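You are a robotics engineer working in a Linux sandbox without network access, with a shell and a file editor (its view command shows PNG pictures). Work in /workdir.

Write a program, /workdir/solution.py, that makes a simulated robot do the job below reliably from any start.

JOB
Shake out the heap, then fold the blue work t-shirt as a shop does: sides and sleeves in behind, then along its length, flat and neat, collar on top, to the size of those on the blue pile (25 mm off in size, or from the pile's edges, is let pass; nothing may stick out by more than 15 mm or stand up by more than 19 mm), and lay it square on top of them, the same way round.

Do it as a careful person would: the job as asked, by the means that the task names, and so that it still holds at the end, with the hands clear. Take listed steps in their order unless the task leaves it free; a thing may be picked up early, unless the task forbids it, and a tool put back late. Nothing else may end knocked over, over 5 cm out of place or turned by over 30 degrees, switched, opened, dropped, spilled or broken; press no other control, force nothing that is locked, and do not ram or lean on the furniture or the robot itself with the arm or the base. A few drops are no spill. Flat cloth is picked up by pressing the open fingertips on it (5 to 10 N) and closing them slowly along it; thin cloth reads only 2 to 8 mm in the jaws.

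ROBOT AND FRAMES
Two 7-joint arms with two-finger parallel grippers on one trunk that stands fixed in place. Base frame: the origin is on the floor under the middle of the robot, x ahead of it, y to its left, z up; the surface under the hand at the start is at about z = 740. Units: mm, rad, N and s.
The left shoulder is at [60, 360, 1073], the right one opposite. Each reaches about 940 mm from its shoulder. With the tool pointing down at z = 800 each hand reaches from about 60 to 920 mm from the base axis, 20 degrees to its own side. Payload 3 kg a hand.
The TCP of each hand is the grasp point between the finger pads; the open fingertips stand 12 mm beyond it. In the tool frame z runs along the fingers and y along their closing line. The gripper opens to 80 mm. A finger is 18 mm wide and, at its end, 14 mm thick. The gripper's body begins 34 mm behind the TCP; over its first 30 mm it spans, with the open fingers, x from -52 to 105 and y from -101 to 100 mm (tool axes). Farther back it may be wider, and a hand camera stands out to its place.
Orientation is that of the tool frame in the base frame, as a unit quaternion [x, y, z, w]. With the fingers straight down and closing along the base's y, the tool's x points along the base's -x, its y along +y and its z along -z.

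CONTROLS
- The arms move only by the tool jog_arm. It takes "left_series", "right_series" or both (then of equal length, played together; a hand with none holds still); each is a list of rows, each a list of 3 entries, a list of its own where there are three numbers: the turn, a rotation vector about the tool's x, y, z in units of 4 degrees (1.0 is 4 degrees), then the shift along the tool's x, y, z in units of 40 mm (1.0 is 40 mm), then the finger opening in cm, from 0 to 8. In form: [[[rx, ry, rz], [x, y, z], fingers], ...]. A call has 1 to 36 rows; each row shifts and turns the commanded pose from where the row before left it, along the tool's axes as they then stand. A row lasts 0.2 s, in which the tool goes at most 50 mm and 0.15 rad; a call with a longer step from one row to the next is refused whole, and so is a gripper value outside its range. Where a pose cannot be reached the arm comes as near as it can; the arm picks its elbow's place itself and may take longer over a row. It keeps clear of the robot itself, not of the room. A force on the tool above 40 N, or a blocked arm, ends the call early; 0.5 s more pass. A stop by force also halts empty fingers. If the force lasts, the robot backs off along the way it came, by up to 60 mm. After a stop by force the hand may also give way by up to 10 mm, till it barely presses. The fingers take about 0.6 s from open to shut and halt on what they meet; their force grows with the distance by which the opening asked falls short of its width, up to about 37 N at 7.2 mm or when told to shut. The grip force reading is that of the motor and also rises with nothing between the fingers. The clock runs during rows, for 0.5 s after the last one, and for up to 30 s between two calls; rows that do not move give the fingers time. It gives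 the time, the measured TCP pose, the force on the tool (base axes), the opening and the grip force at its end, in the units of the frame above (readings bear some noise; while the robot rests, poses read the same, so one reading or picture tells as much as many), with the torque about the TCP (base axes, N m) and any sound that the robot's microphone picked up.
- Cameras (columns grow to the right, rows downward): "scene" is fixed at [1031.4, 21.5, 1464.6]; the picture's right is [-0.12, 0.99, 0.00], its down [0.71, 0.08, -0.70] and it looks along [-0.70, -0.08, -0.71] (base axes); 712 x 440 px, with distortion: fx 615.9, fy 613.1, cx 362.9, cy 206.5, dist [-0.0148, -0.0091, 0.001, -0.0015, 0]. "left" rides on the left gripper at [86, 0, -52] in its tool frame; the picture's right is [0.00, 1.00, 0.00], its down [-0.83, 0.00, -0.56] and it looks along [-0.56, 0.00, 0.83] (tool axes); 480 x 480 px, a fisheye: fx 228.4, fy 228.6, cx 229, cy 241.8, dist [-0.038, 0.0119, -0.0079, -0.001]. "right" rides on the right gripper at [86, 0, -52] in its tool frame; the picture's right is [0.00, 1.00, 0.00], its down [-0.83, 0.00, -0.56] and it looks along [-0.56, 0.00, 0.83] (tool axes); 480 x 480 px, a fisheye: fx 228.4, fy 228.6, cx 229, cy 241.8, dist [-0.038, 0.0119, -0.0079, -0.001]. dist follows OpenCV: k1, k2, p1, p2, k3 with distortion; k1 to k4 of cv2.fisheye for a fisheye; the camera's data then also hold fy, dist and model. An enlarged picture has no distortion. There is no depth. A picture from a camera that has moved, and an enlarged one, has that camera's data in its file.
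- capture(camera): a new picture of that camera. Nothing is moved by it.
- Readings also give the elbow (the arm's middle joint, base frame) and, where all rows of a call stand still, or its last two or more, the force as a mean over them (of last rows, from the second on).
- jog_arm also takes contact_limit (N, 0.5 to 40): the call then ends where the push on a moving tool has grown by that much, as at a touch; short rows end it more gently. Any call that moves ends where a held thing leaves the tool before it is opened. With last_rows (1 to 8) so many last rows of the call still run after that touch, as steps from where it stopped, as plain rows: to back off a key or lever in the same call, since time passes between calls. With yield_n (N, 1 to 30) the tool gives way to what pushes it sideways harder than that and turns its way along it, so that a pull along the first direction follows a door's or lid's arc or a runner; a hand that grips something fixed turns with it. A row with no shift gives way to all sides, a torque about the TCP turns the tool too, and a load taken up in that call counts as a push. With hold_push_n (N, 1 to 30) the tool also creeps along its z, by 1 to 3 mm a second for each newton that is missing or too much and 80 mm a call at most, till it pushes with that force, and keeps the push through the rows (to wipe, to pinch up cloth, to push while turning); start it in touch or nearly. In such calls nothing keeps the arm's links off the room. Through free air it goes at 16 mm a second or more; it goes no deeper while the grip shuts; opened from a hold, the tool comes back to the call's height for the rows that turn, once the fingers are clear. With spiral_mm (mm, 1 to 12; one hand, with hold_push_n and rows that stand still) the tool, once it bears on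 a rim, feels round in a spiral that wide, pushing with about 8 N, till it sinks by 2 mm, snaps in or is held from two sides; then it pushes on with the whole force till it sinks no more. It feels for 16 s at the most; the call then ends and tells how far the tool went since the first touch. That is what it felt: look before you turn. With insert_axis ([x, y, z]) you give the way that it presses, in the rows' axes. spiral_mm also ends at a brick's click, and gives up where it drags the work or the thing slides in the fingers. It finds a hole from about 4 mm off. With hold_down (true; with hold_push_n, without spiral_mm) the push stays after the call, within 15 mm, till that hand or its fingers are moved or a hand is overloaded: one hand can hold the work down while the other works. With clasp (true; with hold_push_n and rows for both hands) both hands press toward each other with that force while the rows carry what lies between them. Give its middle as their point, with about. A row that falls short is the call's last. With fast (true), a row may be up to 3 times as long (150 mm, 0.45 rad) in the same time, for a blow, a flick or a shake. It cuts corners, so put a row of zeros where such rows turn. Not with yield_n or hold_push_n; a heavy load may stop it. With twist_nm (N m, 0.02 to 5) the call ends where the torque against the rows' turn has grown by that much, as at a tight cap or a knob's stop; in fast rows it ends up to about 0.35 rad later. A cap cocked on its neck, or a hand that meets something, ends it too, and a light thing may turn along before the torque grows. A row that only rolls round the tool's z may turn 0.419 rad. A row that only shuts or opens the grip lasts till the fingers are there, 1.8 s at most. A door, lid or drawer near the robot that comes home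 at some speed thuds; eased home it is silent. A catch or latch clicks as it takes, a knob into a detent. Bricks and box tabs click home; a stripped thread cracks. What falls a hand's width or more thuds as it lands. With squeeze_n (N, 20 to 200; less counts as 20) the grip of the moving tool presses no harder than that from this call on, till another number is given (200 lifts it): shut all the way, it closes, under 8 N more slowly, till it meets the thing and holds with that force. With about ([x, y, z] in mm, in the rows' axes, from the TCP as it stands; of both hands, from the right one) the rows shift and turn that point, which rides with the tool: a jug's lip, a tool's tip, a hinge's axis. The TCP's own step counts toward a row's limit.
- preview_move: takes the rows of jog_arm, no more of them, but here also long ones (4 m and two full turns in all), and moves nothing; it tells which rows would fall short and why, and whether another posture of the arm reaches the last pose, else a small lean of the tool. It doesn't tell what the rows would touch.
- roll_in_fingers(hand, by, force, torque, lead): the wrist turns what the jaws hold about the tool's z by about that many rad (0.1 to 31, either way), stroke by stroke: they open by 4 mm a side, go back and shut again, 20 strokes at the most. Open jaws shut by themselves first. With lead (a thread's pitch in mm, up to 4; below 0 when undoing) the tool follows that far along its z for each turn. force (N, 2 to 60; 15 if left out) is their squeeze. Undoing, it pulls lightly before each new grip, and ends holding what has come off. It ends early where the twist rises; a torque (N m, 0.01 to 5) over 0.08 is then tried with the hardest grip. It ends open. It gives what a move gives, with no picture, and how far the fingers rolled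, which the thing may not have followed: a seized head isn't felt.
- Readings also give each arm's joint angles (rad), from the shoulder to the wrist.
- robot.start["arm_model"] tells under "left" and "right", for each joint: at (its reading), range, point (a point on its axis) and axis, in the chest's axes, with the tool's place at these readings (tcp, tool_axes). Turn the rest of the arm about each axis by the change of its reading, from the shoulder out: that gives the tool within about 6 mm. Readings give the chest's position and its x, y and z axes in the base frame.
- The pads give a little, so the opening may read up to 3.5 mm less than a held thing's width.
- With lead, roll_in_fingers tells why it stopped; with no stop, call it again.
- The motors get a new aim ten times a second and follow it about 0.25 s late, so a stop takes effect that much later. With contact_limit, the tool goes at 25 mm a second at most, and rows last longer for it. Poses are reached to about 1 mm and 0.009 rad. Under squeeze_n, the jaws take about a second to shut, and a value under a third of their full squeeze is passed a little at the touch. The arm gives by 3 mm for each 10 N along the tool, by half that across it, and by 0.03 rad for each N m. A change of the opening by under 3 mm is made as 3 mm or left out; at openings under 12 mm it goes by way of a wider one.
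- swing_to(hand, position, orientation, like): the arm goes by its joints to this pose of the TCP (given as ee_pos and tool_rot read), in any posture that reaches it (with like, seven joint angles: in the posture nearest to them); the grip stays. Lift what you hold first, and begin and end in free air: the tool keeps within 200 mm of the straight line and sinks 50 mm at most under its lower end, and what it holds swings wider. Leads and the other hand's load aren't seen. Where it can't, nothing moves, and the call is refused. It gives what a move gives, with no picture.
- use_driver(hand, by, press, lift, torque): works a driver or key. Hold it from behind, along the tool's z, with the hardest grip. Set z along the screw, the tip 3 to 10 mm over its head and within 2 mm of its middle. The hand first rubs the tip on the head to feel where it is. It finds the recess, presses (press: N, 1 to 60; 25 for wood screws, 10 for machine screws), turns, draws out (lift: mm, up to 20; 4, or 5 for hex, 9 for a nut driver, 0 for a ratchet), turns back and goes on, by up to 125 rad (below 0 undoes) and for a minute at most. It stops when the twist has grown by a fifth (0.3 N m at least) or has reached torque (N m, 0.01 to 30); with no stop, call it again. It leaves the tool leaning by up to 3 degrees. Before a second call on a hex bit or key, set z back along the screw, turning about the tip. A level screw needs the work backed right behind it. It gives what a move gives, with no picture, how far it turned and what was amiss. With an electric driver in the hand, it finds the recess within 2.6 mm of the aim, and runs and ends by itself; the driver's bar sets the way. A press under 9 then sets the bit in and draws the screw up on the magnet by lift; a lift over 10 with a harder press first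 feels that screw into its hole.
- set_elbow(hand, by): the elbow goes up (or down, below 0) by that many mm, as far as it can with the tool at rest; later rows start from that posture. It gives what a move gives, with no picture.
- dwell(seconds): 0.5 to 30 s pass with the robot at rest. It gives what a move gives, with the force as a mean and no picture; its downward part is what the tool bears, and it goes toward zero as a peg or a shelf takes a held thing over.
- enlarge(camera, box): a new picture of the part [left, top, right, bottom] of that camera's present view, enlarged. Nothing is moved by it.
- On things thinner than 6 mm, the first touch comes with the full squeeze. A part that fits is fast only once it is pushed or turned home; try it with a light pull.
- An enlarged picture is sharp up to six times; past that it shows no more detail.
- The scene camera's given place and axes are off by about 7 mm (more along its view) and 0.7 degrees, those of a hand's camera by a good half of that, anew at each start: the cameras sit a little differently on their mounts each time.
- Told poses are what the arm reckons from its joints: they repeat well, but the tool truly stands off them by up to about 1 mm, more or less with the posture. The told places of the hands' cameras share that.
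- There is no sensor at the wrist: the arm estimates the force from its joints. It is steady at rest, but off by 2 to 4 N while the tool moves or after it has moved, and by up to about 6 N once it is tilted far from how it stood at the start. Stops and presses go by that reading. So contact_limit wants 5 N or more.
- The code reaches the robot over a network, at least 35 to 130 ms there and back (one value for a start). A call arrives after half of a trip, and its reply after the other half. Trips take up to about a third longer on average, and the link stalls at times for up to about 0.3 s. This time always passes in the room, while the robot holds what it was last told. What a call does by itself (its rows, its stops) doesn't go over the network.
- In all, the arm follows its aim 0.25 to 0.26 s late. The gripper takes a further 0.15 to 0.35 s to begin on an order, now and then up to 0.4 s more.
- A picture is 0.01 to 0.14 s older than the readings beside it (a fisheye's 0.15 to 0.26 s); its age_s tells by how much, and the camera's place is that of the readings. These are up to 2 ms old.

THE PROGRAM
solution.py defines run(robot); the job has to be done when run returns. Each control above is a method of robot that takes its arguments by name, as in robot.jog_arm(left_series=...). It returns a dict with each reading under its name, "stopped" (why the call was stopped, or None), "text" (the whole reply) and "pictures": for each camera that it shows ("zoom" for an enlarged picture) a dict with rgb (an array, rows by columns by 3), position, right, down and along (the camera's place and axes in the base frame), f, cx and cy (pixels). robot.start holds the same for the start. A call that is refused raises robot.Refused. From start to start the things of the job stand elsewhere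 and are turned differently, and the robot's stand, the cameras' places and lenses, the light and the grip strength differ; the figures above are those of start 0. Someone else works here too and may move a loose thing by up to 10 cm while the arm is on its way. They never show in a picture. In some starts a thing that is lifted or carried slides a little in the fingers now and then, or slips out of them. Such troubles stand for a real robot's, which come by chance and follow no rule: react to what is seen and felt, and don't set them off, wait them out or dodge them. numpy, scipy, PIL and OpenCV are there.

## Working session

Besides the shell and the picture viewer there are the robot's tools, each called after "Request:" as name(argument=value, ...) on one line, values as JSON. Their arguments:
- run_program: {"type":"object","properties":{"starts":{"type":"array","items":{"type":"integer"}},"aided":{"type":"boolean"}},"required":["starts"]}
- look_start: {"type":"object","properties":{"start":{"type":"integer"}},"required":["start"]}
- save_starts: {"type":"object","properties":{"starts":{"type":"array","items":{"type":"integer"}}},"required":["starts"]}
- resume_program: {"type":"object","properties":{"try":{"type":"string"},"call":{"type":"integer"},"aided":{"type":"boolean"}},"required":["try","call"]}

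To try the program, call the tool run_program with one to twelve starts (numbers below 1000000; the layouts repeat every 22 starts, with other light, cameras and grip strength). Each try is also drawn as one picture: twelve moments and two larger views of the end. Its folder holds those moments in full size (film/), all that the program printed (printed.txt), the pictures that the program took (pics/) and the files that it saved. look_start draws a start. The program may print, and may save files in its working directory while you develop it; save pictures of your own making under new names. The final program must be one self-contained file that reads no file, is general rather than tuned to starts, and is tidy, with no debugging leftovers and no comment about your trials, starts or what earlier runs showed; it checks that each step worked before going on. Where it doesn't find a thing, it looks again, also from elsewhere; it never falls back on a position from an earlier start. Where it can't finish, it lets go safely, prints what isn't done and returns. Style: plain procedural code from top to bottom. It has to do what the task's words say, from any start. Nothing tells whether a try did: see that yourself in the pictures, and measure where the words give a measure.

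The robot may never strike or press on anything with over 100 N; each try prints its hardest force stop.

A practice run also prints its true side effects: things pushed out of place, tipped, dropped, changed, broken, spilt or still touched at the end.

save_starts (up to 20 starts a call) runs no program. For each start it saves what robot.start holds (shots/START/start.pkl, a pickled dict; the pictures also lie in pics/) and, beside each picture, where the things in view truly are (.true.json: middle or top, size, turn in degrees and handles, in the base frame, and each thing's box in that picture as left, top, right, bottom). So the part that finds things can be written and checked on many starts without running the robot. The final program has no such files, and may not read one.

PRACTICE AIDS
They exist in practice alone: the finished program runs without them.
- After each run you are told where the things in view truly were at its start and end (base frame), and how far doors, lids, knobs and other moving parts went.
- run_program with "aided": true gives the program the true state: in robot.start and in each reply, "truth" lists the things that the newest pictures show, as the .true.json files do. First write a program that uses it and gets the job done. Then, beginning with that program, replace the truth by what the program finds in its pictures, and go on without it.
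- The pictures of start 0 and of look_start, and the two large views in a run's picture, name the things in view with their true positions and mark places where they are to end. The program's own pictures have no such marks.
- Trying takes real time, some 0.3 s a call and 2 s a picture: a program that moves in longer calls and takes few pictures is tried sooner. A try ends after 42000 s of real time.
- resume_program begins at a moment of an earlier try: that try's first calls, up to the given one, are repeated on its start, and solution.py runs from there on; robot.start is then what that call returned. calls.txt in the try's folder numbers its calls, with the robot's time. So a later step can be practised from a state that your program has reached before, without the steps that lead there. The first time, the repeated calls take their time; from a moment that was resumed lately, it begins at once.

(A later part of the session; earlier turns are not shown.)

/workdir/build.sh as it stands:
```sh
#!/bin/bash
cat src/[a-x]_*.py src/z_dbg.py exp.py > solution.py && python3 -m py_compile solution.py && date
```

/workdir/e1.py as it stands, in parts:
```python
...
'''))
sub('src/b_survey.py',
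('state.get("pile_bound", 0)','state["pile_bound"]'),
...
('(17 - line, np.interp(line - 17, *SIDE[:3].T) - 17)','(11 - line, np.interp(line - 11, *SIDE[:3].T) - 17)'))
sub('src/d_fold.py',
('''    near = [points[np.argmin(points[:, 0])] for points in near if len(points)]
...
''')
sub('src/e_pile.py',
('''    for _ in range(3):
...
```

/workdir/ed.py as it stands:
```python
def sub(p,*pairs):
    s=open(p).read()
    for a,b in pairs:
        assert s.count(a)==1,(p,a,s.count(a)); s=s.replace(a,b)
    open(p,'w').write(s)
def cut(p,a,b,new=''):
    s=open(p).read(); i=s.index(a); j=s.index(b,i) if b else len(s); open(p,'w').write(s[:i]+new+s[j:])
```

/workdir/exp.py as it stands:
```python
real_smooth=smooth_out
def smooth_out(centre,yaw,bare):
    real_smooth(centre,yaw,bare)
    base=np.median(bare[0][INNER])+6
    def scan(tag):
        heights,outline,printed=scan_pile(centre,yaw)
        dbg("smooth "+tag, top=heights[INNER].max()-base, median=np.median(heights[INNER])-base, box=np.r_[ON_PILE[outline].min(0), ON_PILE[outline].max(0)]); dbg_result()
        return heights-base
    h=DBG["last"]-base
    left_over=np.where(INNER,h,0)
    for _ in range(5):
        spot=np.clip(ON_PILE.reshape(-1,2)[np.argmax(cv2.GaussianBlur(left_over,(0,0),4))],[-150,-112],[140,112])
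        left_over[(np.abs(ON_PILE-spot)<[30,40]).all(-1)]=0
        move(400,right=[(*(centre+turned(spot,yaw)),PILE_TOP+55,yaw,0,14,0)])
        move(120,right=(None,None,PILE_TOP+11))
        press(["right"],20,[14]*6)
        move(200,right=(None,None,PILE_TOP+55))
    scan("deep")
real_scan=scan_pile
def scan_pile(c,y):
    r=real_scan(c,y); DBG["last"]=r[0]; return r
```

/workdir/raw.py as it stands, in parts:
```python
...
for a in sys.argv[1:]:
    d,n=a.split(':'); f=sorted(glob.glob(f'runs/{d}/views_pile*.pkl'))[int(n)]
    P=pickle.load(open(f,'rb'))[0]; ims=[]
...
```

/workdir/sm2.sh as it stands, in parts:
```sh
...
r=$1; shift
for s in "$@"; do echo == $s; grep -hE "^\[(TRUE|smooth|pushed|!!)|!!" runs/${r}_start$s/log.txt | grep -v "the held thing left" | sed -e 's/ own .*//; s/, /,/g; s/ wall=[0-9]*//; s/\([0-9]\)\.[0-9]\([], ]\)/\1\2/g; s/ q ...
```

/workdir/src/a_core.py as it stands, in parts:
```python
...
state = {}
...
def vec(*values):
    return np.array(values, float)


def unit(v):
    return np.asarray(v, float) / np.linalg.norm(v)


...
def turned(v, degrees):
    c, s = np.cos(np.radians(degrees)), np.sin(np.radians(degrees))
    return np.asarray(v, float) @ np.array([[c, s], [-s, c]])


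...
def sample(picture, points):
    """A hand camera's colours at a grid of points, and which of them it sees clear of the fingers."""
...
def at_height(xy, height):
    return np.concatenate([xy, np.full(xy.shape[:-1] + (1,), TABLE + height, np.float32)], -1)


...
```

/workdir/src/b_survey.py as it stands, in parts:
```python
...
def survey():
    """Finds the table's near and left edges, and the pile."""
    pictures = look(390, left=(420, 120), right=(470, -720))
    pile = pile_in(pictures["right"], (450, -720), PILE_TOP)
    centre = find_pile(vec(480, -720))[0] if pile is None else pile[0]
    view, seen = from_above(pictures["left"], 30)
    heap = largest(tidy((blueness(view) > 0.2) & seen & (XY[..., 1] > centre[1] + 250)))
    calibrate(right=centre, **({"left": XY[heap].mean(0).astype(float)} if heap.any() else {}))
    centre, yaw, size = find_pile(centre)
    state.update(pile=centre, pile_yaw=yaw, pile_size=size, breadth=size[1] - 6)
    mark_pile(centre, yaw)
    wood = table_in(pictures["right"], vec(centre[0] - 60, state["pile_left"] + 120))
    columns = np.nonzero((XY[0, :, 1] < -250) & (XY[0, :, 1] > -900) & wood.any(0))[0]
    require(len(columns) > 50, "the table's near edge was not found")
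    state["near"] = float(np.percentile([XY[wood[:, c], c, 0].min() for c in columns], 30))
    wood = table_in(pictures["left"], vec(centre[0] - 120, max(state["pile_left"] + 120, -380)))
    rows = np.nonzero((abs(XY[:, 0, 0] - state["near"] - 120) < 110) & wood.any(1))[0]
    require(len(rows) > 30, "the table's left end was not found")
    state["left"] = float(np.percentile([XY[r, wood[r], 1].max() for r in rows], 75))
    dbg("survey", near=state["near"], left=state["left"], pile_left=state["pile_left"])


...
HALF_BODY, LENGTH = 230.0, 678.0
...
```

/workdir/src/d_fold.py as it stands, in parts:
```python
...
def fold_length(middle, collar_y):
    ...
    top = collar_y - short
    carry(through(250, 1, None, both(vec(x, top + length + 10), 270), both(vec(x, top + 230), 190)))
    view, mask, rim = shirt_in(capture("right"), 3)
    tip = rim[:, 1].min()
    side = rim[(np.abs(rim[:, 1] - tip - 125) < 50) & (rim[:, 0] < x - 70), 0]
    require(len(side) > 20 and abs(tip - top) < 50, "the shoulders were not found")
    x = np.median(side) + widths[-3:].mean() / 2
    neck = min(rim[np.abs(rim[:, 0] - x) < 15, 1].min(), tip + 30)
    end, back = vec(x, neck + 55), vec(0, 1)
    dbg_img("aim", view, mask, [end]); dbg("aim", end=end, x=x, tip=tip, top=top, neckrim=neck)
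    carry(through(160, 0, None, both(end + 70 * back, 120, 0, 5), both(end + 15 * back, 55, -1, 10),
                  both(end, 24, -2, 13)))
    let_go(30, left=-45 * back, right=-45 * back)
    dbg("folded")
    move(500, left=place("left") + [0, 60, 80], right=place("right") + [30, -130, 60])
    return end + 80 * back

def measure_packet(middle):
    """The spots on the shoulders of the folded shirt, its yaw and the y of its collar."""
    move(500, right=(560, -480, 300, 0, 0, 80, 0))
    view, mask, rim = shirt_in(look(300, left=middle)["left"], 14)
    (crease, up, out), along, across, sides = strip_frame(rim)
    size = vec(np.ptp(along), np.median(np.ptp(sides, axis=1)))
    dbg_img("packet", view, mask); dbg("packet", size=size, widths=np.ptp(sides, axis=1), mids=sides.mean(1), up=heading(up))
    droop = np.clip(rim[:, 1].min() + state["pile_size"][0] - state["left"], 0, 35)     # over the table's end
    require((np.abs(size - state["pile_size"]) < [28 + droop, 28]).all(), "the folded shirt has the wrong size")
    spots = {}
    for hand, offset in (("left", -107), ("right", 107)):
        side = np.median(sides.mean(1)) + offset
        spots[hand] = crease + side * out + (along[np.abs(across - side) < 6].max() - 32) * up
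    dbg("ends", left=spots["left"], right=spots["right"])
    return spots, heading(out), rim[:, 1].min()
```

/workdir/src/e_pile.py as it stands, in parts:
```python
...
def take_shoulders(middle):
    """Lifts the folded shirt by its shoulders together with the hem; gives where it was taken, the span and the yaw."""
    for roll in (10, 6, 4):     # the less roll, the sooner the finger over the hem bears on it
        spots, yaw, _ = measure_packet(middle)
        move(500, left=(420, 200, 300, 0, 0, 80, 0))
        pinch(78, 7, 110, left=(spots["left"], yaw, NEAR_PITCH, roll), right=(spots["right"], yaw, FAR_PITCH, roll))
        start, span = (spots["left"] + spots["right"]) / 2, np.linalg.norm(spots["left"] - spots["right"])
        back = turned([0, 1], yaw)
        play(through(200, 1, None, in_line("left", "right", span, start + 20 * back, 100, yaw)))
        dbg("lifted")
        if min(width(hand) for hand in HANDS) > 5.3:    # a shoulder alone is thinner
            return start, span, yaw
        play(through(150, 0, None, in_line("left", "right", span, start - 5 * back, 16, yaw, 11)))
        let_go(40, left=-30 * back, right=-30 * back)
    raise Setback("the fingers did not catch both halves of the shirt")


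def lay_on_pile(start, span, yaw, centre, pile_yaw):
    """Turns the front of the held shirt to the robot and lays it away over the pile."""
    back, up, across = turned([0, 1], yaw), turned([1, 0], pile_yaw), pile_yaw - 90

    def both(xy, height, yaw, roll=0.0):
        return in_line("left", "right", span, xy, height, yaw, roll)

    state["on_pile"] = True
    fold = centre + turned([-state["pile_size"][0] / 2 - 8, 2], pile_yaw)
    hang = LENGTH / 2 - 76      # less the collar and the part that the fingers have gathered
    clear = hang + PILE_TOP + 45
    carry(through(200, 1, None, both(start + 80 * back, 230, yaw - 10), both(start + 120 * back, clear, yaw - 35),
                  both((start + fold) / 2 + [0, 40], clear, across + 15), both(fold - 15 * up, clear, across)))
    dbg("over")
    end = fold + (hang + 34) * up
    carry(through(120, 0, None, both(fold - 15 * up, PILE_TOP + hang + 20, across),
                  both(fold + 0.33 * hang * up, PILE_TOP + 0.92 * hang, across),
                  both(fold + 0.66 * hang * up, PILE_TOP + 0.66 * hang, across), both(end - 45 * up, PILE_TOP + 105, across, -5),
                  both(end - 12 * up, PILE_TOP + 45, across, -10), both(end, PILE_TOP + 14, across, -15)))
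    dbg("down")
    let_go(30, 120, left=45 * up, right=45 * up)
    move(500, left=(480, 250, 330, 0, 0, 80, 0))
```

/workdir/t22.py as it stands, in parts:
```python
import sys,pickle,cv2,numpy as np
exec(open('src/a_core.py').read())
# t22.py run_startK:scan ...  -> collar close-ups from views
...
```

View /workdir/m1.png

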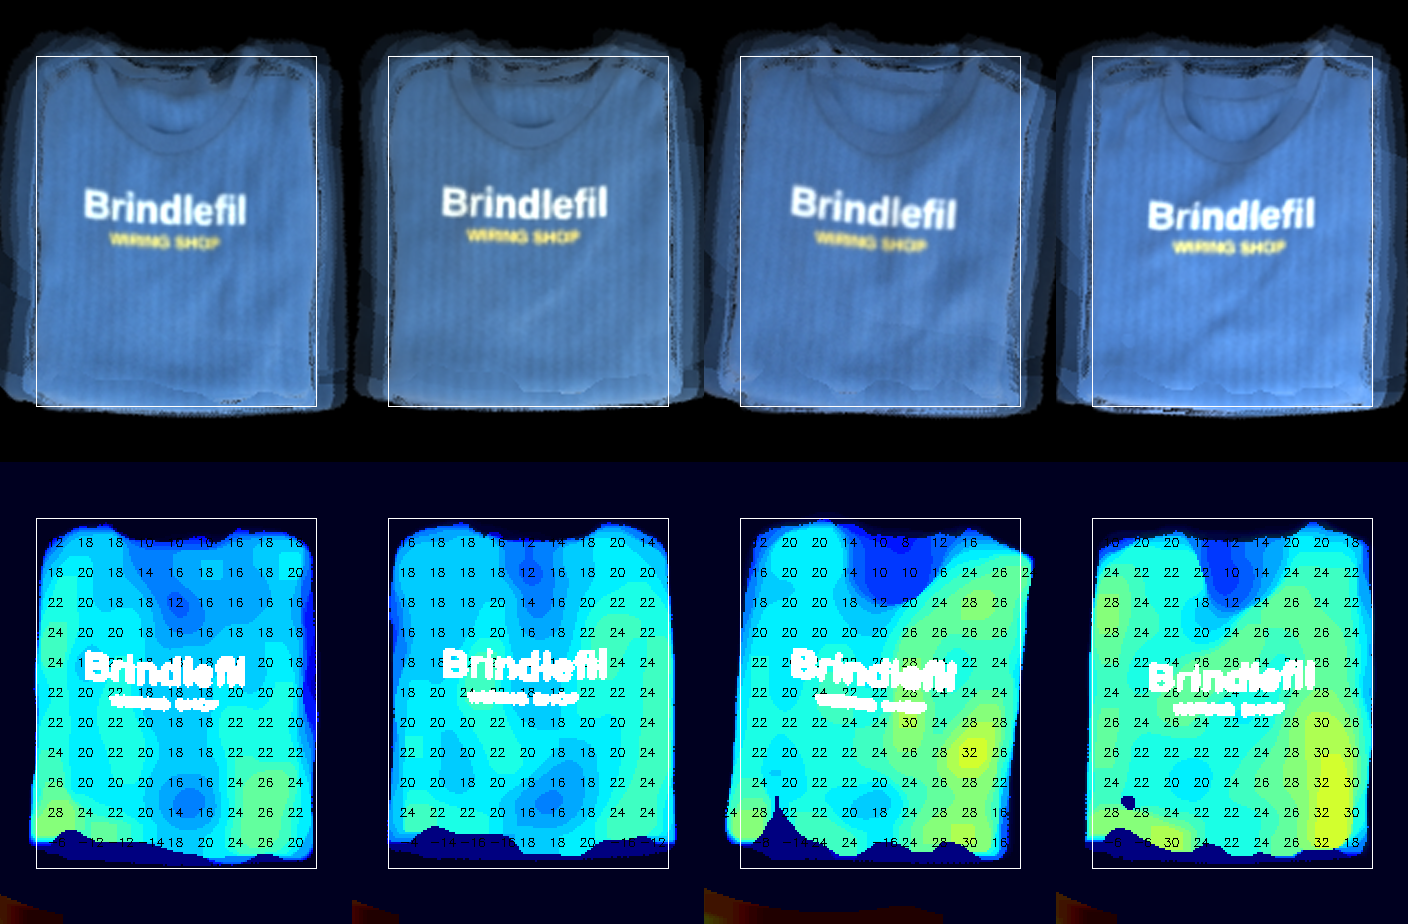

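View /workdir/m.png

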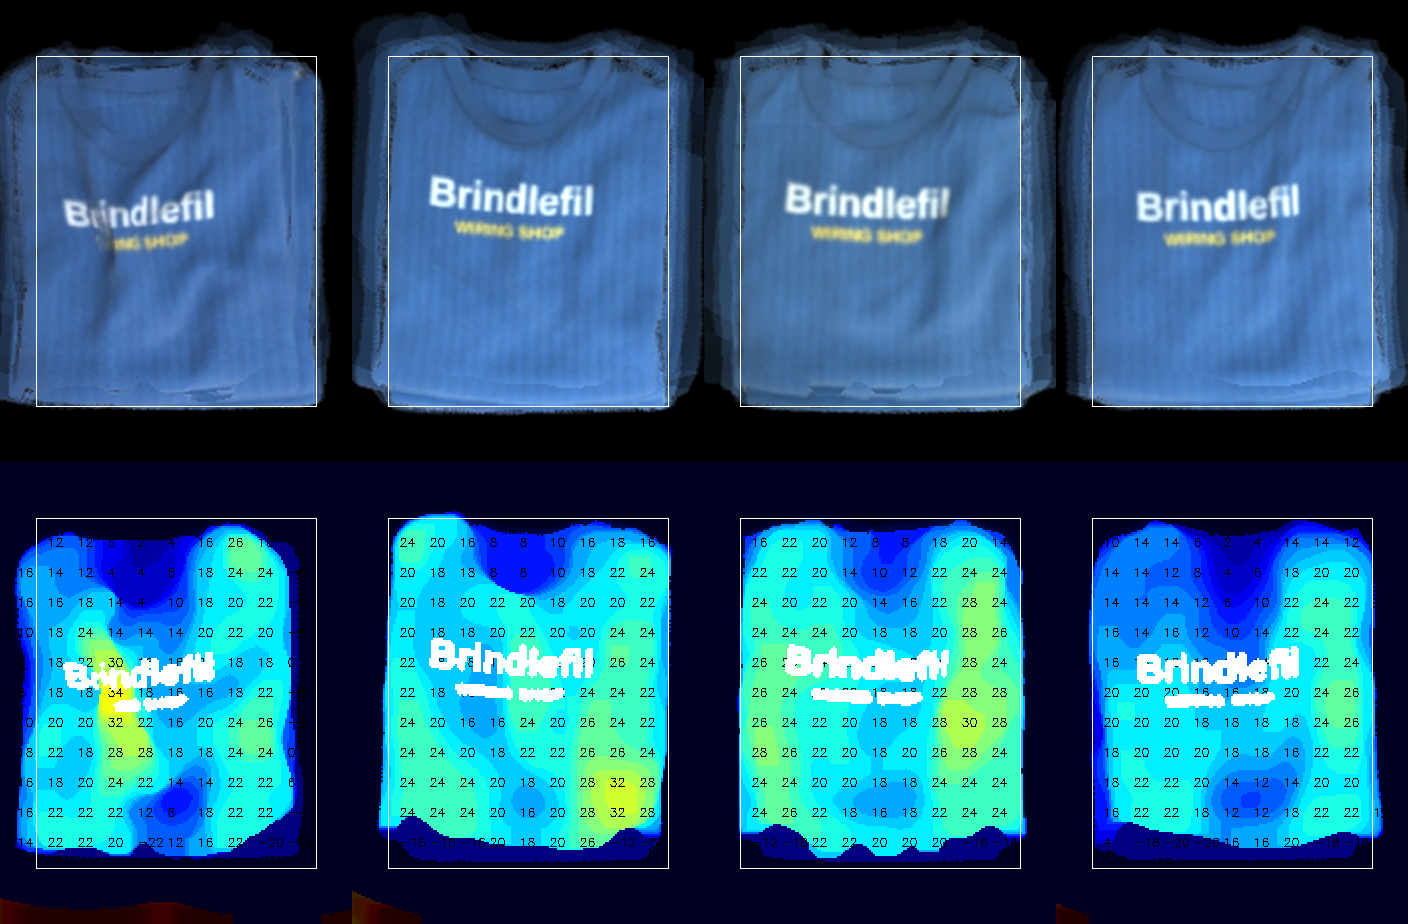

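```bash
cd /workdir && cat > t23.py <<'E'
import sys,pickle,cv2,glob,numpy as np
exec(open('src/a_core.py').read())
rows=[]
for d in sys.argv[1:]:
    fs=sorted(glob.glob(f'runs/{d}/views_pile*.pkl')); row=[]
    for f in (fs[0],fs[-2]):
        P,c,tr,yaw=pickle.load(open(f,'rb'))
        T=[t for t in tr if 'folded' in t['name'] and t['centre'][2]>770][0]
        c,yaw=np.array(T['centre'][:2]),T['yaw']+90
        g=np.moveaxis(np.mgrid[230:-230:-1.0,190:-190:-1.0],0,-1)
        for k in (1,4):
            im=sample(dict(P[k],rgb=P[k]['raw']),at_height(c+turned(g,yaw),38 if f==fs[0] else 57))[0][...,::-1]
            im=np.clip((im.astype(float)-10)*1.5,0,255).astype('u1').copy(); cv2.putText(im,d+f' v{k}',(3,14),0,0.45,(0,255,255),1)
            cv2.rectangle(im,(190-143,230-186),(190+143,230+186),(0,0,255),1); row.append(im)
    rows.append(np.hstack(row))
cv2.imwrite('m.png',np.vstack(rows))
E
python3 t23.py 040_start34 040_start40 040_start29; grep -h "^\[pile\]" runs/040_start{34,40,29}/log.txt | sed 's/ own .*//; s/wall=[0-9]* //' | cut -c1-130
```

```text
[pile] t=8.5 centre=[568.4, -764.7] yaw=4.6 size=[347.8, 278.0] true=[([572, -765, 777], 5.0), ([587, -755, 757], 2.0), ([578, -76
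[pile] t=218.6 centre=[569.5, -764.6] yaw=4.4 size=[349.6, 277.9] true=[([572, -765, 777], 5.0), ([587, -755, 757], 2.0), ([578, -
[pile] t=220.0 centre=[569.5, -764.9] yaw=4.6 size=[349.2, 277.8] true=[([572, -765, 777], 5.0), ([587, -755, 757], 2.0), ([578, -
[pile] t=238.2 centre=[505.2, -404.3] yaw=17.4 size=[350.1, 278.0] true=[([508, -404, 777], 17.0), ([519, -396, 757], 15.0), ([513
[pile] t=452.7 centre=[503.9, -403.1] yaw=16.1 size=[338.1, 279.4] true=[([509, -404, 777], 17.0), ([520, -396, 757], 15.0), ([514
[pile] t=475.4 centre=[574.1, -772.8] yaw=4.6 size=[338.1, 278.9] true=[([577, -775, 777], 6.0), ([592, -763, 757], 3.0), ([583, -
[pile] t=8.7 centre=[469.4, -764.4] yaw=-4.4 size=[347.3, 277.8] true=[([471, -766, 777], -4.0), ([488, -768, 757], -7.0), ([478, 
[pile] t=212.6 centre=[470.3, -764.5] yaw=-4.5 size=[349.3, 278.1] true=[([471, -766, 777], -4.0), ([488, -768, 757], -7.0), ([478
[pile] t=214.0 centre=[470.2, -764.4] yaw=-4.5 size=[349.5, 278.5] true=[([471, -766, 777], -4.0), ([488, -768, 757], -7.0), ([478
[pile] t=233.5 centre=[482.8, -358.0] yaw=2.4 size=[347.3, 278.1] true=[([485, -359, 777], 3.0), ([501, -352, 757], 0.0), ([492, -
[pile] t=424.7 centre=[488.0, -359.2] yaw=2.4 size=[340.0, 285.2] true=[([486, -359, 777], 3.0), ([501, -352, 757], 0.0), ([492, -
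[pile] t=447.4 centre=[472.9, -776.7] yaw=-6.3 size=[340.2, 285.2] true=[([470, -775, 777], -6.0), ([486, -777, 757], -9.0), ([477
[pile] t=8.6 centre=[560.5, -690.6] yaw=-1.8 size=[353.7, 281.5] true=[([564, -692, 777], -2.0), ([581, -691, 757], -4.0), ([571, 
[pile] t=206.9 centre=[560.9, -690.8] yaw=-1.7 size=[352.7, 281.8] true=[([564, -692, 777], -2.0), ([581, -691, 757], -4.0), ([571
[pile] t=208.3 centre=[560.8, -690.7] yaw=-1.9 size=[353.1, 281.6] true=[([564, -692, 777], -2.0), ([581, -691, 757], -4.0), ([571
[pile] t=226.2 centre=[520.7, -394.1] yaw=19.8 size=[354.1, 282.0] true=[([525, -394, 777], 20.0), ([535, -389, 757], 18.0), ([529
[pile] t=413.6 centre=[522.3, -391.5] yaw=18.2 size=[346.9, 283.6] true=[([525, -394, 777], 20.0), ([535, -389, 757], 18.0), ([530
[pile] t=434.4 centre=[567.7, -699.0] yaw=-3.4 size=[344.8, 283.1] true=[([569, -702, 777], -2.0), ([586, -701, 757], -4.0), ([576
```

View /workdir/m.png

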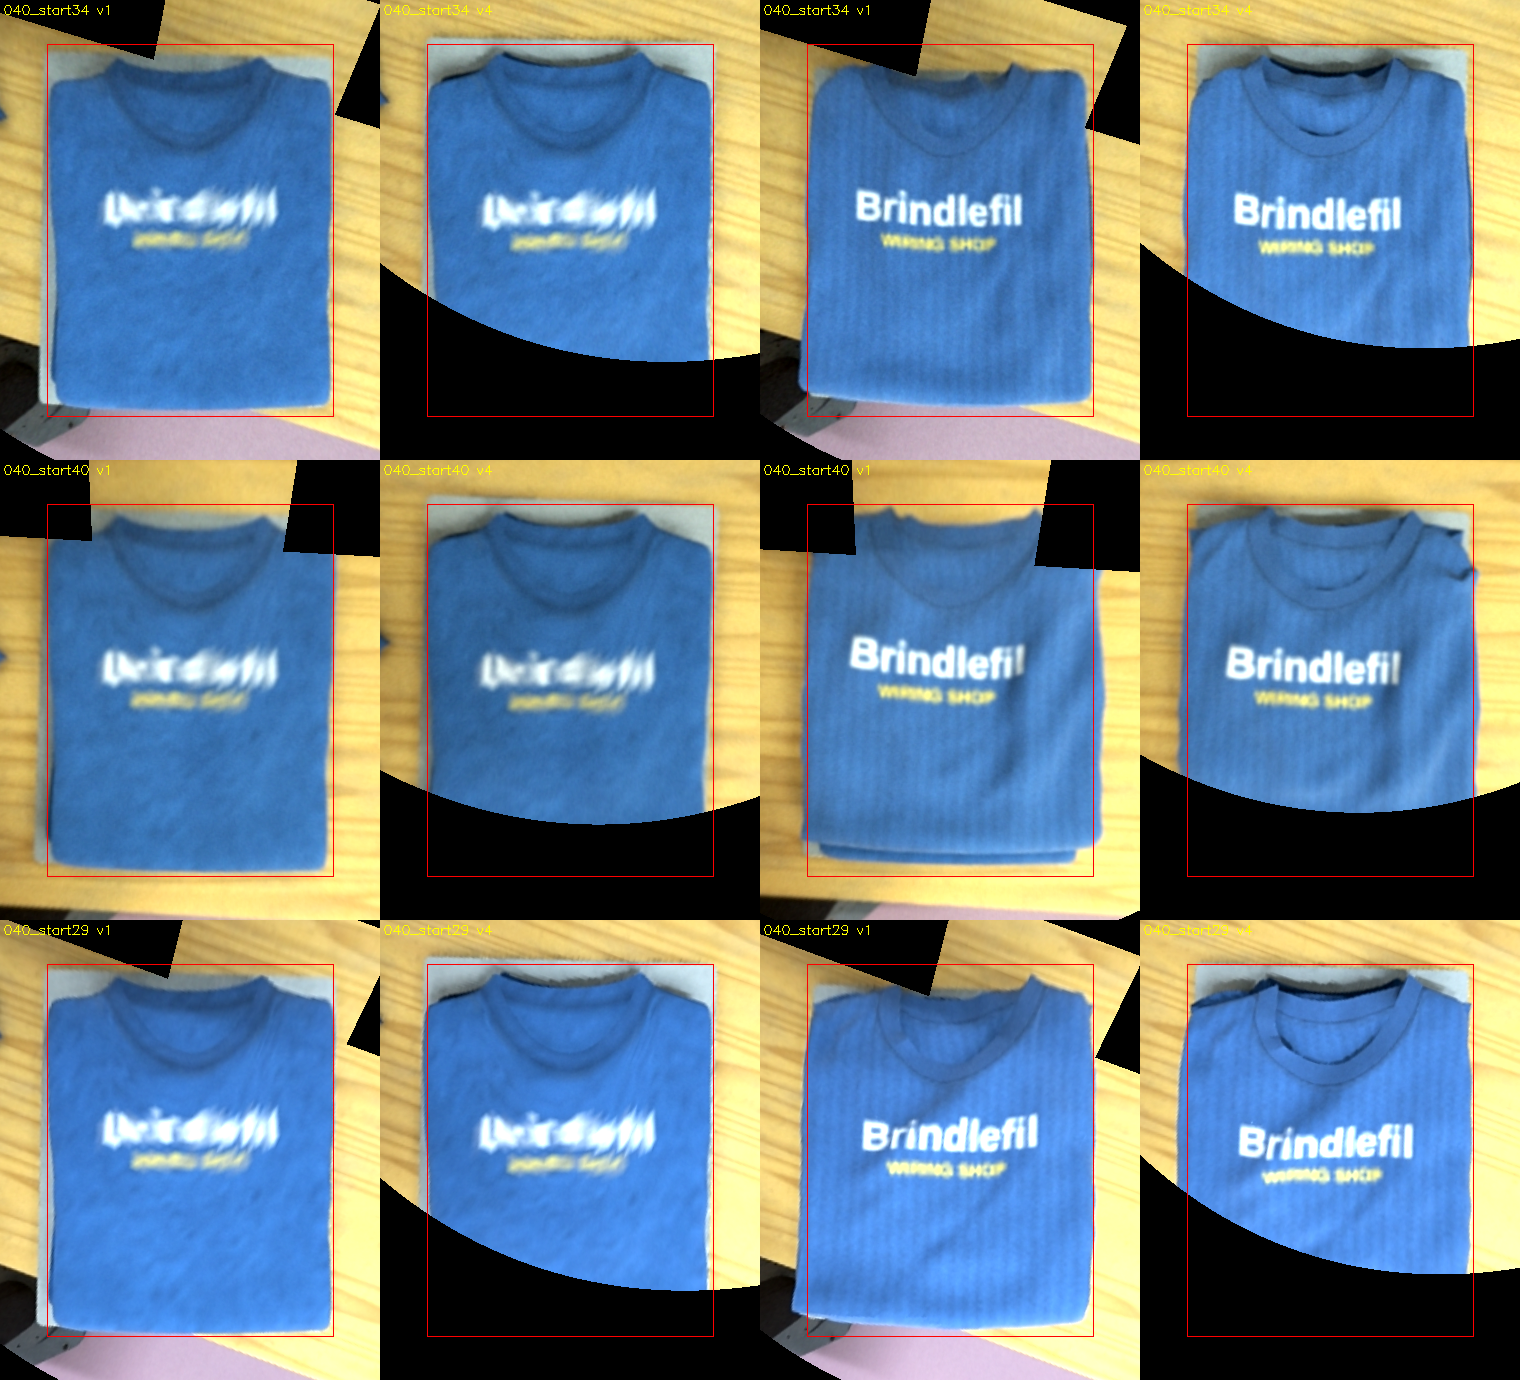

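```bash
cd /workdir && cat t14.py; for r in 037 039 040; do python3 t14.py $r; done
```

```text
import glob,re,sys,numpy as np,ast
for d in sorted(sum((glob.glob(f'runs/{p}_start*') for p in sys.argv[1:]),[])):
    L=open(d+'/log.txt').read().split('\n'); src=open(d+'/solution.py').read()
    idx=[i for i,l in enumerate(L) if l.startswith('[ends')]
    if len(idx)<2: continue
    i=idx[-1]; own=lambda l:(np.array(ast.literal_eval(re.search(r'own (\[\[.*?\]\])',l)[1])),np.array(ast.literal_eval(re.search(r'neck (\[.*?\])',l)[1])))
    try: o,n=own(L[i])
    except Exception: continue
    sp=[float(x) for x in re.findall(r'(?:left|right)=\[[-\d.]+, ([-\d.]+)\]',L[i])]
    size=re.search(r'size=\[([\d.]+), ([\d.]+)',L[i-1]).groups()
    W=lambda l:re.findall(r'w=([\d.]+)',l)
    j=next(k for k in range(i,len(L)) if L[k].startswith('[pinched')) if any(l.startswith('[pinched') for l in L[i:]) else None
    k=next((k for k in range(i,len(L)) if L[k].startswith('[over')),None)
    a=max(k for k in range(i) if L[k].startswith('[aim')); tip=float(re.search(r'tip=([-\d.]+)',L[a])[1]); oa,na=own(L[a]); end=float(re.search(r'end=\[[-\d.]+, ([-\d.]+)',L[a])[1])
    T=[l for l in L if l.startswith('[TRUE')]
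    print(d[5:].ljust(12),'aim',round(end-tip),'tip-neck',round(tip-na[1]),'hemw',W(L[a-1]),'L',size[0],'hem',o[:2,1]-n[1],'spot',np.round(np.array(sp)-n[1]),'w',W(L[j-1]) if j else '',W(L[k-1]) if k else '', 'top',[int(float(re.search(r'top=([\d.]+)',t)[1])) for t in T[:1]+T[-1:]])
037_start0   aim 77 tip-neck -22 hemw ['3.5', '3.5'] L 359.9 hem [26 73] spot [40. 32.] w ['8.6', '8.2'] ['7.8', '7.4'] top [45, 34]
037_start1   aim 73 tip-neck -13 hemw ['3.7', '5.9'] L 360.2 hem [28 34] spot [36. 36.] w ['8.1', '7.8'] ['7.4', '6.8'] top [41, 34]
037_start10  aim 73 tip-neck -8 hemw ['4.0', '3.2'] L 343.4 hem [43 51] spot [37. 45.] w ['8.6', '10.8'] ['7.9', '9.4'] top [47, 33]
037_start14  aim 75 tip-neck -18 hemw ['3.9', '6.6'] L 347.0 hem [19 28] spot [35. 45.] w ['9.9', '9.0'] ['8.5', '7.7'] top [43, 31]
037_start15  aim 77 tip-neck -21 hemw ['3.0', '6.5'] L 321.8 hem [20 32] spot [42. 38.] w ['8.7', '8.0'] ['7.2', '7.2'] top [47, 32]
037_start17  aim 77 tip-neck -19 hemw ['3.2', '8.1'] L 344.0 hem [20 25] spot [37. 45.] w ['8.5', '10.8'] ['7.1', '9.2'] top [44, 29]
037_start19  aim 75 tip-neck -16 hemw ['3.5', '3.4'] L 325.1 hem [35 56] spot [37. 37.] w ['8.6', '8.6'] ['7.5', '7.8'] top [45, 30]
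037_start20  aim 77 tip-neck -18 hemw ['3.8', '3.8'] L 358.3 hem [33 51] spot [32. 36.] w ['9.1', '7.7'] ['8.0', '7.0'] top [50, 33]
039_start24  aim 77 tip-neck -18 hemw ['3.2', '4.1'] L 366.1 hem [37 60] spot [38. 30.] w ['11.1', '8.3'] ['9.2', '7.6'] top [43, 30]
039_start25  aim 75 tip-neck -21 hemw ['4.3', '4.0'] L 354.4 hem [20 40] spot [29. 47.] w ['8.3', '12.2'] ['7.6', '11.2'] top [58, 34]
039_start26  aim 79 tip-neck -18 hemw ['2.9', '4.0'] L 342.5 hem [22 45] spot [42. 34.] w ['7.6', '9.7'] ['7.2', '8.6'] top [61, 30]
039_start27  aim 73 tip-neck -14 hemw ['4.8', '3.1'] L 364.4 hem [33 39] spot [37. 41.] w ['8.2', '9.9'] ['7.8', '8.7'] top [45, 33]
039_start30  aim 81 tip-neck -24 hemw ['3.9', '4.7'] L 347.9 hem [ 7 43] spot [34. 56.] w ['7.8', '8.2'] ['6.6', '7.4'] top [65, 36]
039_start31  aim 79 tip-neck -22 hemw ['4.8', '3.1'] L 356.2 hem [24 55] spot [42. 40.] w ['8.2', '8.8'] ['7.1', '7.8'] top [47, 36]
039_start33  aim 79 tip-neck -20 hemw ['4.2', '6.6'] L 351.8 hem [17 38] spot [42. 38.] w ['8.0', '9.1'] ['7.3', '8.0'] top [39, 33]
039_start34  aim 79 tip-neck -22 hemw ['4.3', '4.3'] L 334.2 hem [37 50] spot [43. 39.] w ['8.6', '9.0'] ['8.2', '8.2'] top [67, 39]
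040_start28  aim 81 tip-neck -27 hemw ['3.2', '3.7'] L 357.5 hem [26 68] spot [41. 29.] w ['9.7', '8.7'] ['8.0', '7.7'] top [45, 32]
040_start29  aim 81 tip-neck -26 hemw ['6.4', '3.6'] L 358.3 hem [31 31] spot [47. 33.] w ['7.6', '8.0'] ['6.8', '7.4'] top [49, 33]
040_start31  aim 77 tip-neck -19 hemw ['4.1', '5.1'] L 352.5 hem [36 33] spot [39. 33.] w ['7.8', '8.8'] ['7.5', '7.5'] top [39, 31]
040_start34  aim 79 tip-neck -20 hemw ['4.3', '3.1'] L 326.2 hem [43 35] spot [42. 40.] w ['8.2', '7.0'] ['7.8', '6.6'] top [43, 31]
040_start35  aim 75 tip-neck -14 hemw ['6.4', '3.5'] L 359.9 hem [31 37] spot [34. 38.] w ['9.3', '8.4'] ['7.8', '7.8'] top [49, 38]
040_start38  aim 79 tip-neck -24 hemw ['4.8', '3.4'] L 350.9 hem [29 31] spot [43. 35.] w ['9.2', '9.0'] ['8.2', '7.8'] top [45, 34]
040_start40  aim 79 tip-neck -24 hemw ['3.3', '3.3'] L 349.6 hem [26 36] spot [42. 36.] w ['9.6', '8.5'] ['8.1', '7.8'] top [51, 32]
040_start43  aim 79 tip-neck -23 hemw ['6.3', '3.4'] L 356.2 hem [21 54] spot [38. 34.] w ['8.0', '9.0'] ['7.1', '8.4'] top [39, 31]
```

```bash
cd /workdir && cat > t24.py <<'E'
import sys,pickle,cv2,glob,numpy as np
exec(open('src/a_core.py').read())
def m(t,up):
    C=np.array(t['corners']); n=np.array(t['neck'])[:2]; a=C[:,:2]@up; o=np.argsort(a)
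    up=unit(C[o[2:],:2].mean(0)-C[o[:2],:2].mean(0)); a=(C[:,:2]-n)@up
    return -a[o[:2]].mean(), a[o[2:]].mean(), *((np.array(t['own_corners'])[:,:2]-n)@up), (np.array(t['centre'])[:2]-n)@up, C[o[:2],2].min()
R=[]
for d in sorted(sum((glob.glob(f'runs/{p}_start*') for p in sys.argv[1:]),[])):
    tab=None; strip=None
    for f in sorted(glob.glob(d+'/k*.pkl')):
        P,s,tr=pickle.load(open(f,'rb')); t=[x for x in tr or [] if 'work' in x['name']]
        if not t: continue
        t=t[0]
        if s['on_pile']: fin=m(t,vec(1,0))
        elif 0.2<t['lies_open']<0.33: tab=m(t,vec(0,-1))
        elif 0.48<t['lies_open']<0.6 and t['top_z']<820: strip=m(t,vec(0,-1))
    if tab and strip:
        R.append([strip[0],*tab,*fin]); print(d[5:].ljust(12),'strip',round(strip[0]),round(strip[1]),'table',np.round(tab).astype(int),'pile',np.round(fin).astype(int))
print(np.round(np.mean(R,0)))
E
python3 t24.py 039 040
```

```text
039_start24  strip 654 -3 table [ 334   -5  -36  -62 -120 -121 -181  754] pile [ 316  -14  -17  -41 -133 -158 -171  793]
039_start25  strip 659 -10 table [ 329  -14  -21  -35 -121 -124 -177  750] pile [ 314    2   -2  -13 -120 -154 -165  796]
039_start26  strip 661 -6 table [ 327  -12  -20  -48 -125 -124 -177  733] pile [ 312    0    0  -34 -144 -149 -167  794]
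039_start27  strip 663 -9 table [ 333   -9  -33  -39 -115 -127 -180  760] pile [ 322  -12  -12  -30 -124 -152 -172  798]
039_start30  strip 658 -14 table [ 324  -17  -12  -35 -115 -119 -175  756] pile [ 304    6    7  -13 -126 -179 -161  807]
039_start31  strip 659 -14 table [ 331  -16  -24  -55 -121 -118 -179  749] pile [ 315   -1    0  -38 -120 -140 -166  796]
039_start33  strip 663 -8 table [ 332   -8  -17  -39 -121 -120 -177  746] pile [ 310    7    2  -11 -120 -125 -162  791]
039_start34  strip 659 -2 table [ 320  -11  -36  -52 -127 -119 -180  711] pile [ 303    3   -3  -11 -122 -130 -158  796]
040_start28  strip 656 -5 table [ 330  -13  -26  -67 -111 -127 -177  749] pile [ 319   -8   -3  -57 -131 -146 -167  794]
040_start29  strip 657 -8 table [ 332  -12  -30  -32 -124 -122 -179  762] pile [ 310   -1   -6   -5 -144 -126 -166  792]
040_start31  strip 656 1 table [ 331   -4  -36  -33 -125 -116 -178  759] pile [ 317   -7  -11  -15 -131 -142 -168  794]
040_start34  strip 662 -8 table [ 320  -15  -43  -35 -119 -123 -180  707] pile [ 311   -3  -11  -16 -135 -146 -168  799]
040_start35  strip 661 -11 table [ 325   -7  -31  -36 -111 -132 -177  753] pile [ 310    2  -12  -15 -117 -159 -163  795]
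040_start38  strip 657 -10 table [ 334  -10  -29  -31 -118 -122 -177  742] pile [ 306   -7   -9   -1 -125 -139 -163  795]
040_start40  strip 660 -10 table [ 332  -10  -24  -38 -121 -119 -177  743] pile [ 312   -3   -5  -25 -124 -144 -166  791]
040_start43  strip 659 -17 table [ 328  -21  -18  -59 -113 -131 -177  752] pile [ 314    2   -4  -35 -127 -187 -166  796]
[ 659.  329.  -12.  -27.  -43. -119. -123. -178.  745.  312.   -2.   -5.
  -22. -128. -149. -166.  795.]
```

```bash
cd /workdir && cp -r src old/src040 && python3 - <<'E'
from ed import *
sub('src/d_fold.py',('neck + 55','neck + 73'))
sub('src/d_fold.py',('.max() - 32) * up','.max() - 35) * up'))
sub('src/e_pile.py',('(10, 6, 4)','(9, 5, 3)'),('hang = LENGTH / 2 - 76','hang = LENGTH / 2 - 70'),('(hang + 34)','(hang + 29)'))
sub('src/b_survey.py',('breadth=size[1] - 6','breadth=size[1] - 9'))
sub('src/d_fold.py',('(np.abs(size - state["pile_size"]) < [28 + droop, 28])','(np.abs(size - state["pile_size"] - [10, 0]) < [28 + droop, 28])'))
E
: > exp.py; ./build.sh
```

```text
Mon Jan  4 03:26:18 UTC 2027
```

Request:
run_program(starts=[32,36,37,39,41,42,26,28], aided=true)

```text
start 32: the program ran to its end; ended at 403 s after 199 calls; force stops 0; side effects: none; picture: runs/041_start32/film.png
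truly, at the start (base frame, mm): blue work t-shirt middle [624.0, 22.0, 784.0], its own corners (two of the hem, then the upper outer ends) [[612.0, 117.0, 744.0], [644.0, 12.0, 742.0], [493.0, 98.0, 752.0], [682.0, 93.0, 741.0]], the middle of its top edge [597.0, -90.0, 744.0], 12% lying open
truly, at the end (base frame, mm): blue work t-shirt middle [571.0, -770.0, 798.0], its own corners (two of the hem, then the upper outer ends) [[720.0, -724.0, 794.0], [716.0, -827.0, 794.0], [614.0, -715.0, 796.0], [601.0, -830.0, 801.0]], the middle of its top edge [730.0, -785.0, 795.0], 27% lying open; folded blue t-shirt middle [573.0, -763.0, 777.0], turned -94.0 degrees; folded blue t-shirt middle [589.0, -765.0, 757.0], turned -96.0 degrees; shirt board middle [580.0, -759.0, 744.0], turned -95.0 degrees

start 36: the program ran to its end; ended at 402 s after 197 calls; force stops 1, the hardest at 40 N; side effects: none; picture: runs/041_start36/film.png
truly, at the start (base frame, mm): blue work t-shirt middle [524.0, 99.0, 784.0], its own corners (two of the hem, then the upper outer ends) [[522.0, 194.0, 744.0], [542.0, 87.0, 742.0], [402.0, 188.0, 752.0], [589.0, 163.0, 741.0]], the middle of its top edge [484.0, -10.0, 744.0], 12% lying open
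truly, at the end (base frame, mm): blue work t-shirt middle [448.0, -673.0, 797.0], its own corners (two of the hem, then the upper outer ends) [[606.0, -631.0, 795.0], [595.0, -785.0, 798.0], [471.0, -619.0, 796.0], [488.0, -723.0, 797.0]], the middle of its top edge [621.0, -680.0, 789.0], 28% lying open; folded blue t-shirt middle [457.0, -670.0, 777.0], turned -90.0 degrees; folded blue t-shirt middle [474.0, -666.0, 757.0], turned -92.0 degrees; shirt board middle [464.0, -665.0, 744.0], turned -91.0 degrees

start 37: the program ran to its end; ended at 763 s after 365 calls; force stops 1, the hardest at 43 N; side effects: none; picture: runs/041_start37/film.png
truly, at the start (base frame, mm): blue work t-shirt middle [579.0, -17.0, 784.0], its own corners (two of the hem, then the upper outer ends) [[566.0, 77.0, 744.0], [599.0, -27.0, 742.0], [447.0, 57.0, 752.0], [636.0, 54.0, 741.0]], the middle of its top edge [552.0, -130.0, 744.0], 12% lying open
truly, at the end (base frame, mm): blue work t-shirt middle [511.0, -188.0, 765.0], its own corners (two of the hem, then the upper outer ends) [[379.0, -235.0, 743.0], [574.0, -289.0, 753.0], [649.0, 10.0, 770.0], [436.0, -195.0, 741.0]], the middle of its top edge [507.0, -225.0, 815.0], 21% lying open; folded blue t-shirt middle [522.0, -855.0, 777.0], turned -90.0 degrees; folded blue t-shirt middle [539.0, -852.0, 757.0], turned -93.0 degrees; shirt board middle [528.0, -851.0, 744.0], turned -92.0 degrees
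Setback: the shirt does not lie square on the pile
Setback: the shirt is not in view
Setback: the shirt is not in view
Setback: no shoulder came to lie flat
Setback: no shoulder came to lie flat
Not done: the shirt does not lie neatly folded on the pile; no shoulder came to lie flat

start 39: the program ran to its end; ended at 381 s after 196 calls; force stops 0; side effects: none; picture: runs/041_start39/film.png
truly, at the start (base frame, mm): blue work t-shirt middle [535.0, 73.0, 784.0], its own corners (two of the hem, then the upper outer ends) [[506.0, 164.0, 744.0], [556.0, 67.0, 742.0], [392.0, 123.0, 752.0], [579.0, 154.0, 741.0]], the middle of its top edge [529.0, -42.0, 744.0], 12% lying open
truly, at the end (base frame, mm): blue work t-shirt middle [458.0, -741.0, 798.0], its own corners (two of the hem, then the upper outer ends) [[604.0, -713.0, 794.0], [577.0, -803.0, 797.0], [525.0, -706.0, 799.0], [471.0, -800.0, 799.0]], the middle of its top edge [632.0, -757.0, 789.0], 27% lying open; folded blue t-shirt middle [468.0, -740.0, 777.0], turned -94.0 degrees; folded blue t-shirt middle [485.0, -742.0, 757.0], turned -97.0 degrees; shirt board middle [475.0, -736.0, 744.0], turned -96.0 degrees

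start 41: the program ran to its end; ended at 412 s after 210 calls; force stops 0; side effects: none; picture: runs/041_start41/film.png
truly, at the start (base frame, mm): blue work t-shirt middle [543.0, -5.0, 784.0], its own corners (two of the hem, then the upper outer ends) [[504.0, 81.0, 744.0], [565.0, -9.0, 742.0], [396.0, 27.0, 752.0], [578.0, 80.0, 741.0]], the middle of its top edge [551.0, -121.0, 744.0], 12% lying open
truly, at the end (base frame, mm): blue work t-shirt middle [456.0, -849.0, 798.0], its own corners (two of the hem, then the upper outer ends) [[608.0, -840.0, 794.0], [555.0, -926.0, 798.0], [529.0, -812.0, 796.0], [474.0, -909.0, 802.0]], the middle of its top edge [628.0, -857.0, 789.0], 27% lying open; folded blue t-shirt middle [453.0, -846.0, 777.0], turned -96.0 degrees; folded blue t-shirt middle [469.0, -849.0, 757.0], turned -98.0 degrees; shirt board middle [460.0, -843.0, 744.0], turned -97.0 degrees

start 42: the program ran to its end; ended at 774 s after 357 calls; force stops 0; side effects: none; picture: runs/041_start42/film.png
truly, at the start (base frame, mm): blue work t-shirt middle [561.0, 98.0, 784.0], its own corners (two of the hem, then the upper outer ends) [[527.0, 187.0, 744.0], [583.0, 93.0, 742.0], [416.0, 140.0, 752.0], [601.0, 181.0, 741.0]], the middle of its top edge [561.0, -17.0, 744.0], 12% lying open
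truly, at the end (base frame, mm): blue work t-shirt middle [535.0, -206.0, 765.0], its own corners (two of the hem, then the upper outer ends) [[437.0, -156.0, 742.0], [652.0, 16.0, 754.0], [463.0, -298.0, 763.0], [585.0, -365.0, 741.0]], the middle of its top edge [424.0, -285.0, 742.0], 26% lying open; folded blue t-shirt middle [520.0, -692.0, 777.0], turned -80.0 degrees; folded blue t-shirt middle [534.0, -676.0, 757.0], turned -83.0 degrees; shirt board middle [526.0, -687.0, 744.0], turned -82.0 degrees
Setback: the shirt does not lie square on the pile
Setback: the shirt is not in view
Setback: the shirt did not come to lie open
Setback: the shirt did not come to lie open
Setback: no shoulder came to lie flat
Not done: the shirt does not lie neatly folded on the pile; no shoulder came to lie flat

start 26: the program ran to its end; ended at 398 s after 196 calls; force stops 0; side effects: none; picture: runs/041_start26/film.png
truly, at the start (base frame, mm): blue work t-shirt middle [607.0, -131.0, 784.0], its own corners (two of the hem, then the upper outer ends) [[598.0, -36.0, 744.0], [627.0, -142.0, 742.0], [478.0, -53.0, 752.0], [667.0, -62.0, 741.0]], the middle of its top edge [577.0, -243.0, 744.0], 12% lying open
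truly, at the end (base frame, mm): blue work t-shirt middle [542.0, -879.0, 798.0], its own corners (two of the hem, then the upper outer ends) [[696.0, -862.0, 790.0], [670.0, -957.0, 797.0], [580.0, -832.0, 797.0], [576.0, -940.0, 807.0]], the middle of its top edge [717.0, -895.0, 794.0], 27% lying open; folded blue t-shirt middle [552.0, -875.0, 777.0], turned -96.0 degrees; folded blue t-shirt middle [569.0, -878.0, 757.0], turned -98.0 degrees; shirt board middle [559.0, -872.0, 744.0], turned -97.0 degrees

start 28: the program ran to its end; ended at 410 s after 197 calls; force stops 0; side effects: none; picture: runs/041_start28/film.png
truly, at the start (base frame, mm): blue work t-shirt middle [607.0, -18.0, 784.0], its own corners (two of the hem, then the upper outer ends) [[615.0, 77.0, 744.0], [624.0, -32.0, 742.0], [494.0, 84.0, 752.0], [678.0, 39.0, 741.0]], the middle of its top edge [556.0, -121.0, 744.0], 12% lying open
truly, at the end (base frame, mm): blue work t-shirt middle [541.0, -799.0, 797.0], its own corners (two of the hem, then the upper outer ends) [[680.0, -756.0, 794.0], [678.0, -870.0, 797.0], [588.0, -736.0, 797.0], [585.0, -857.0, 802.0]], the middle of its top edge [716.0, -798.0, 789.0], 28% lying open; folded blue t-shirt middle [555.0, -798.0, 777.0], turned -90.0 degrees; folded blue t-shirt middle [572.0, -794.0, 757.0], turned -92.0 degrees; shirt board middle [562.0, -794.0, 744.0], turned -91.0 degrees
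```

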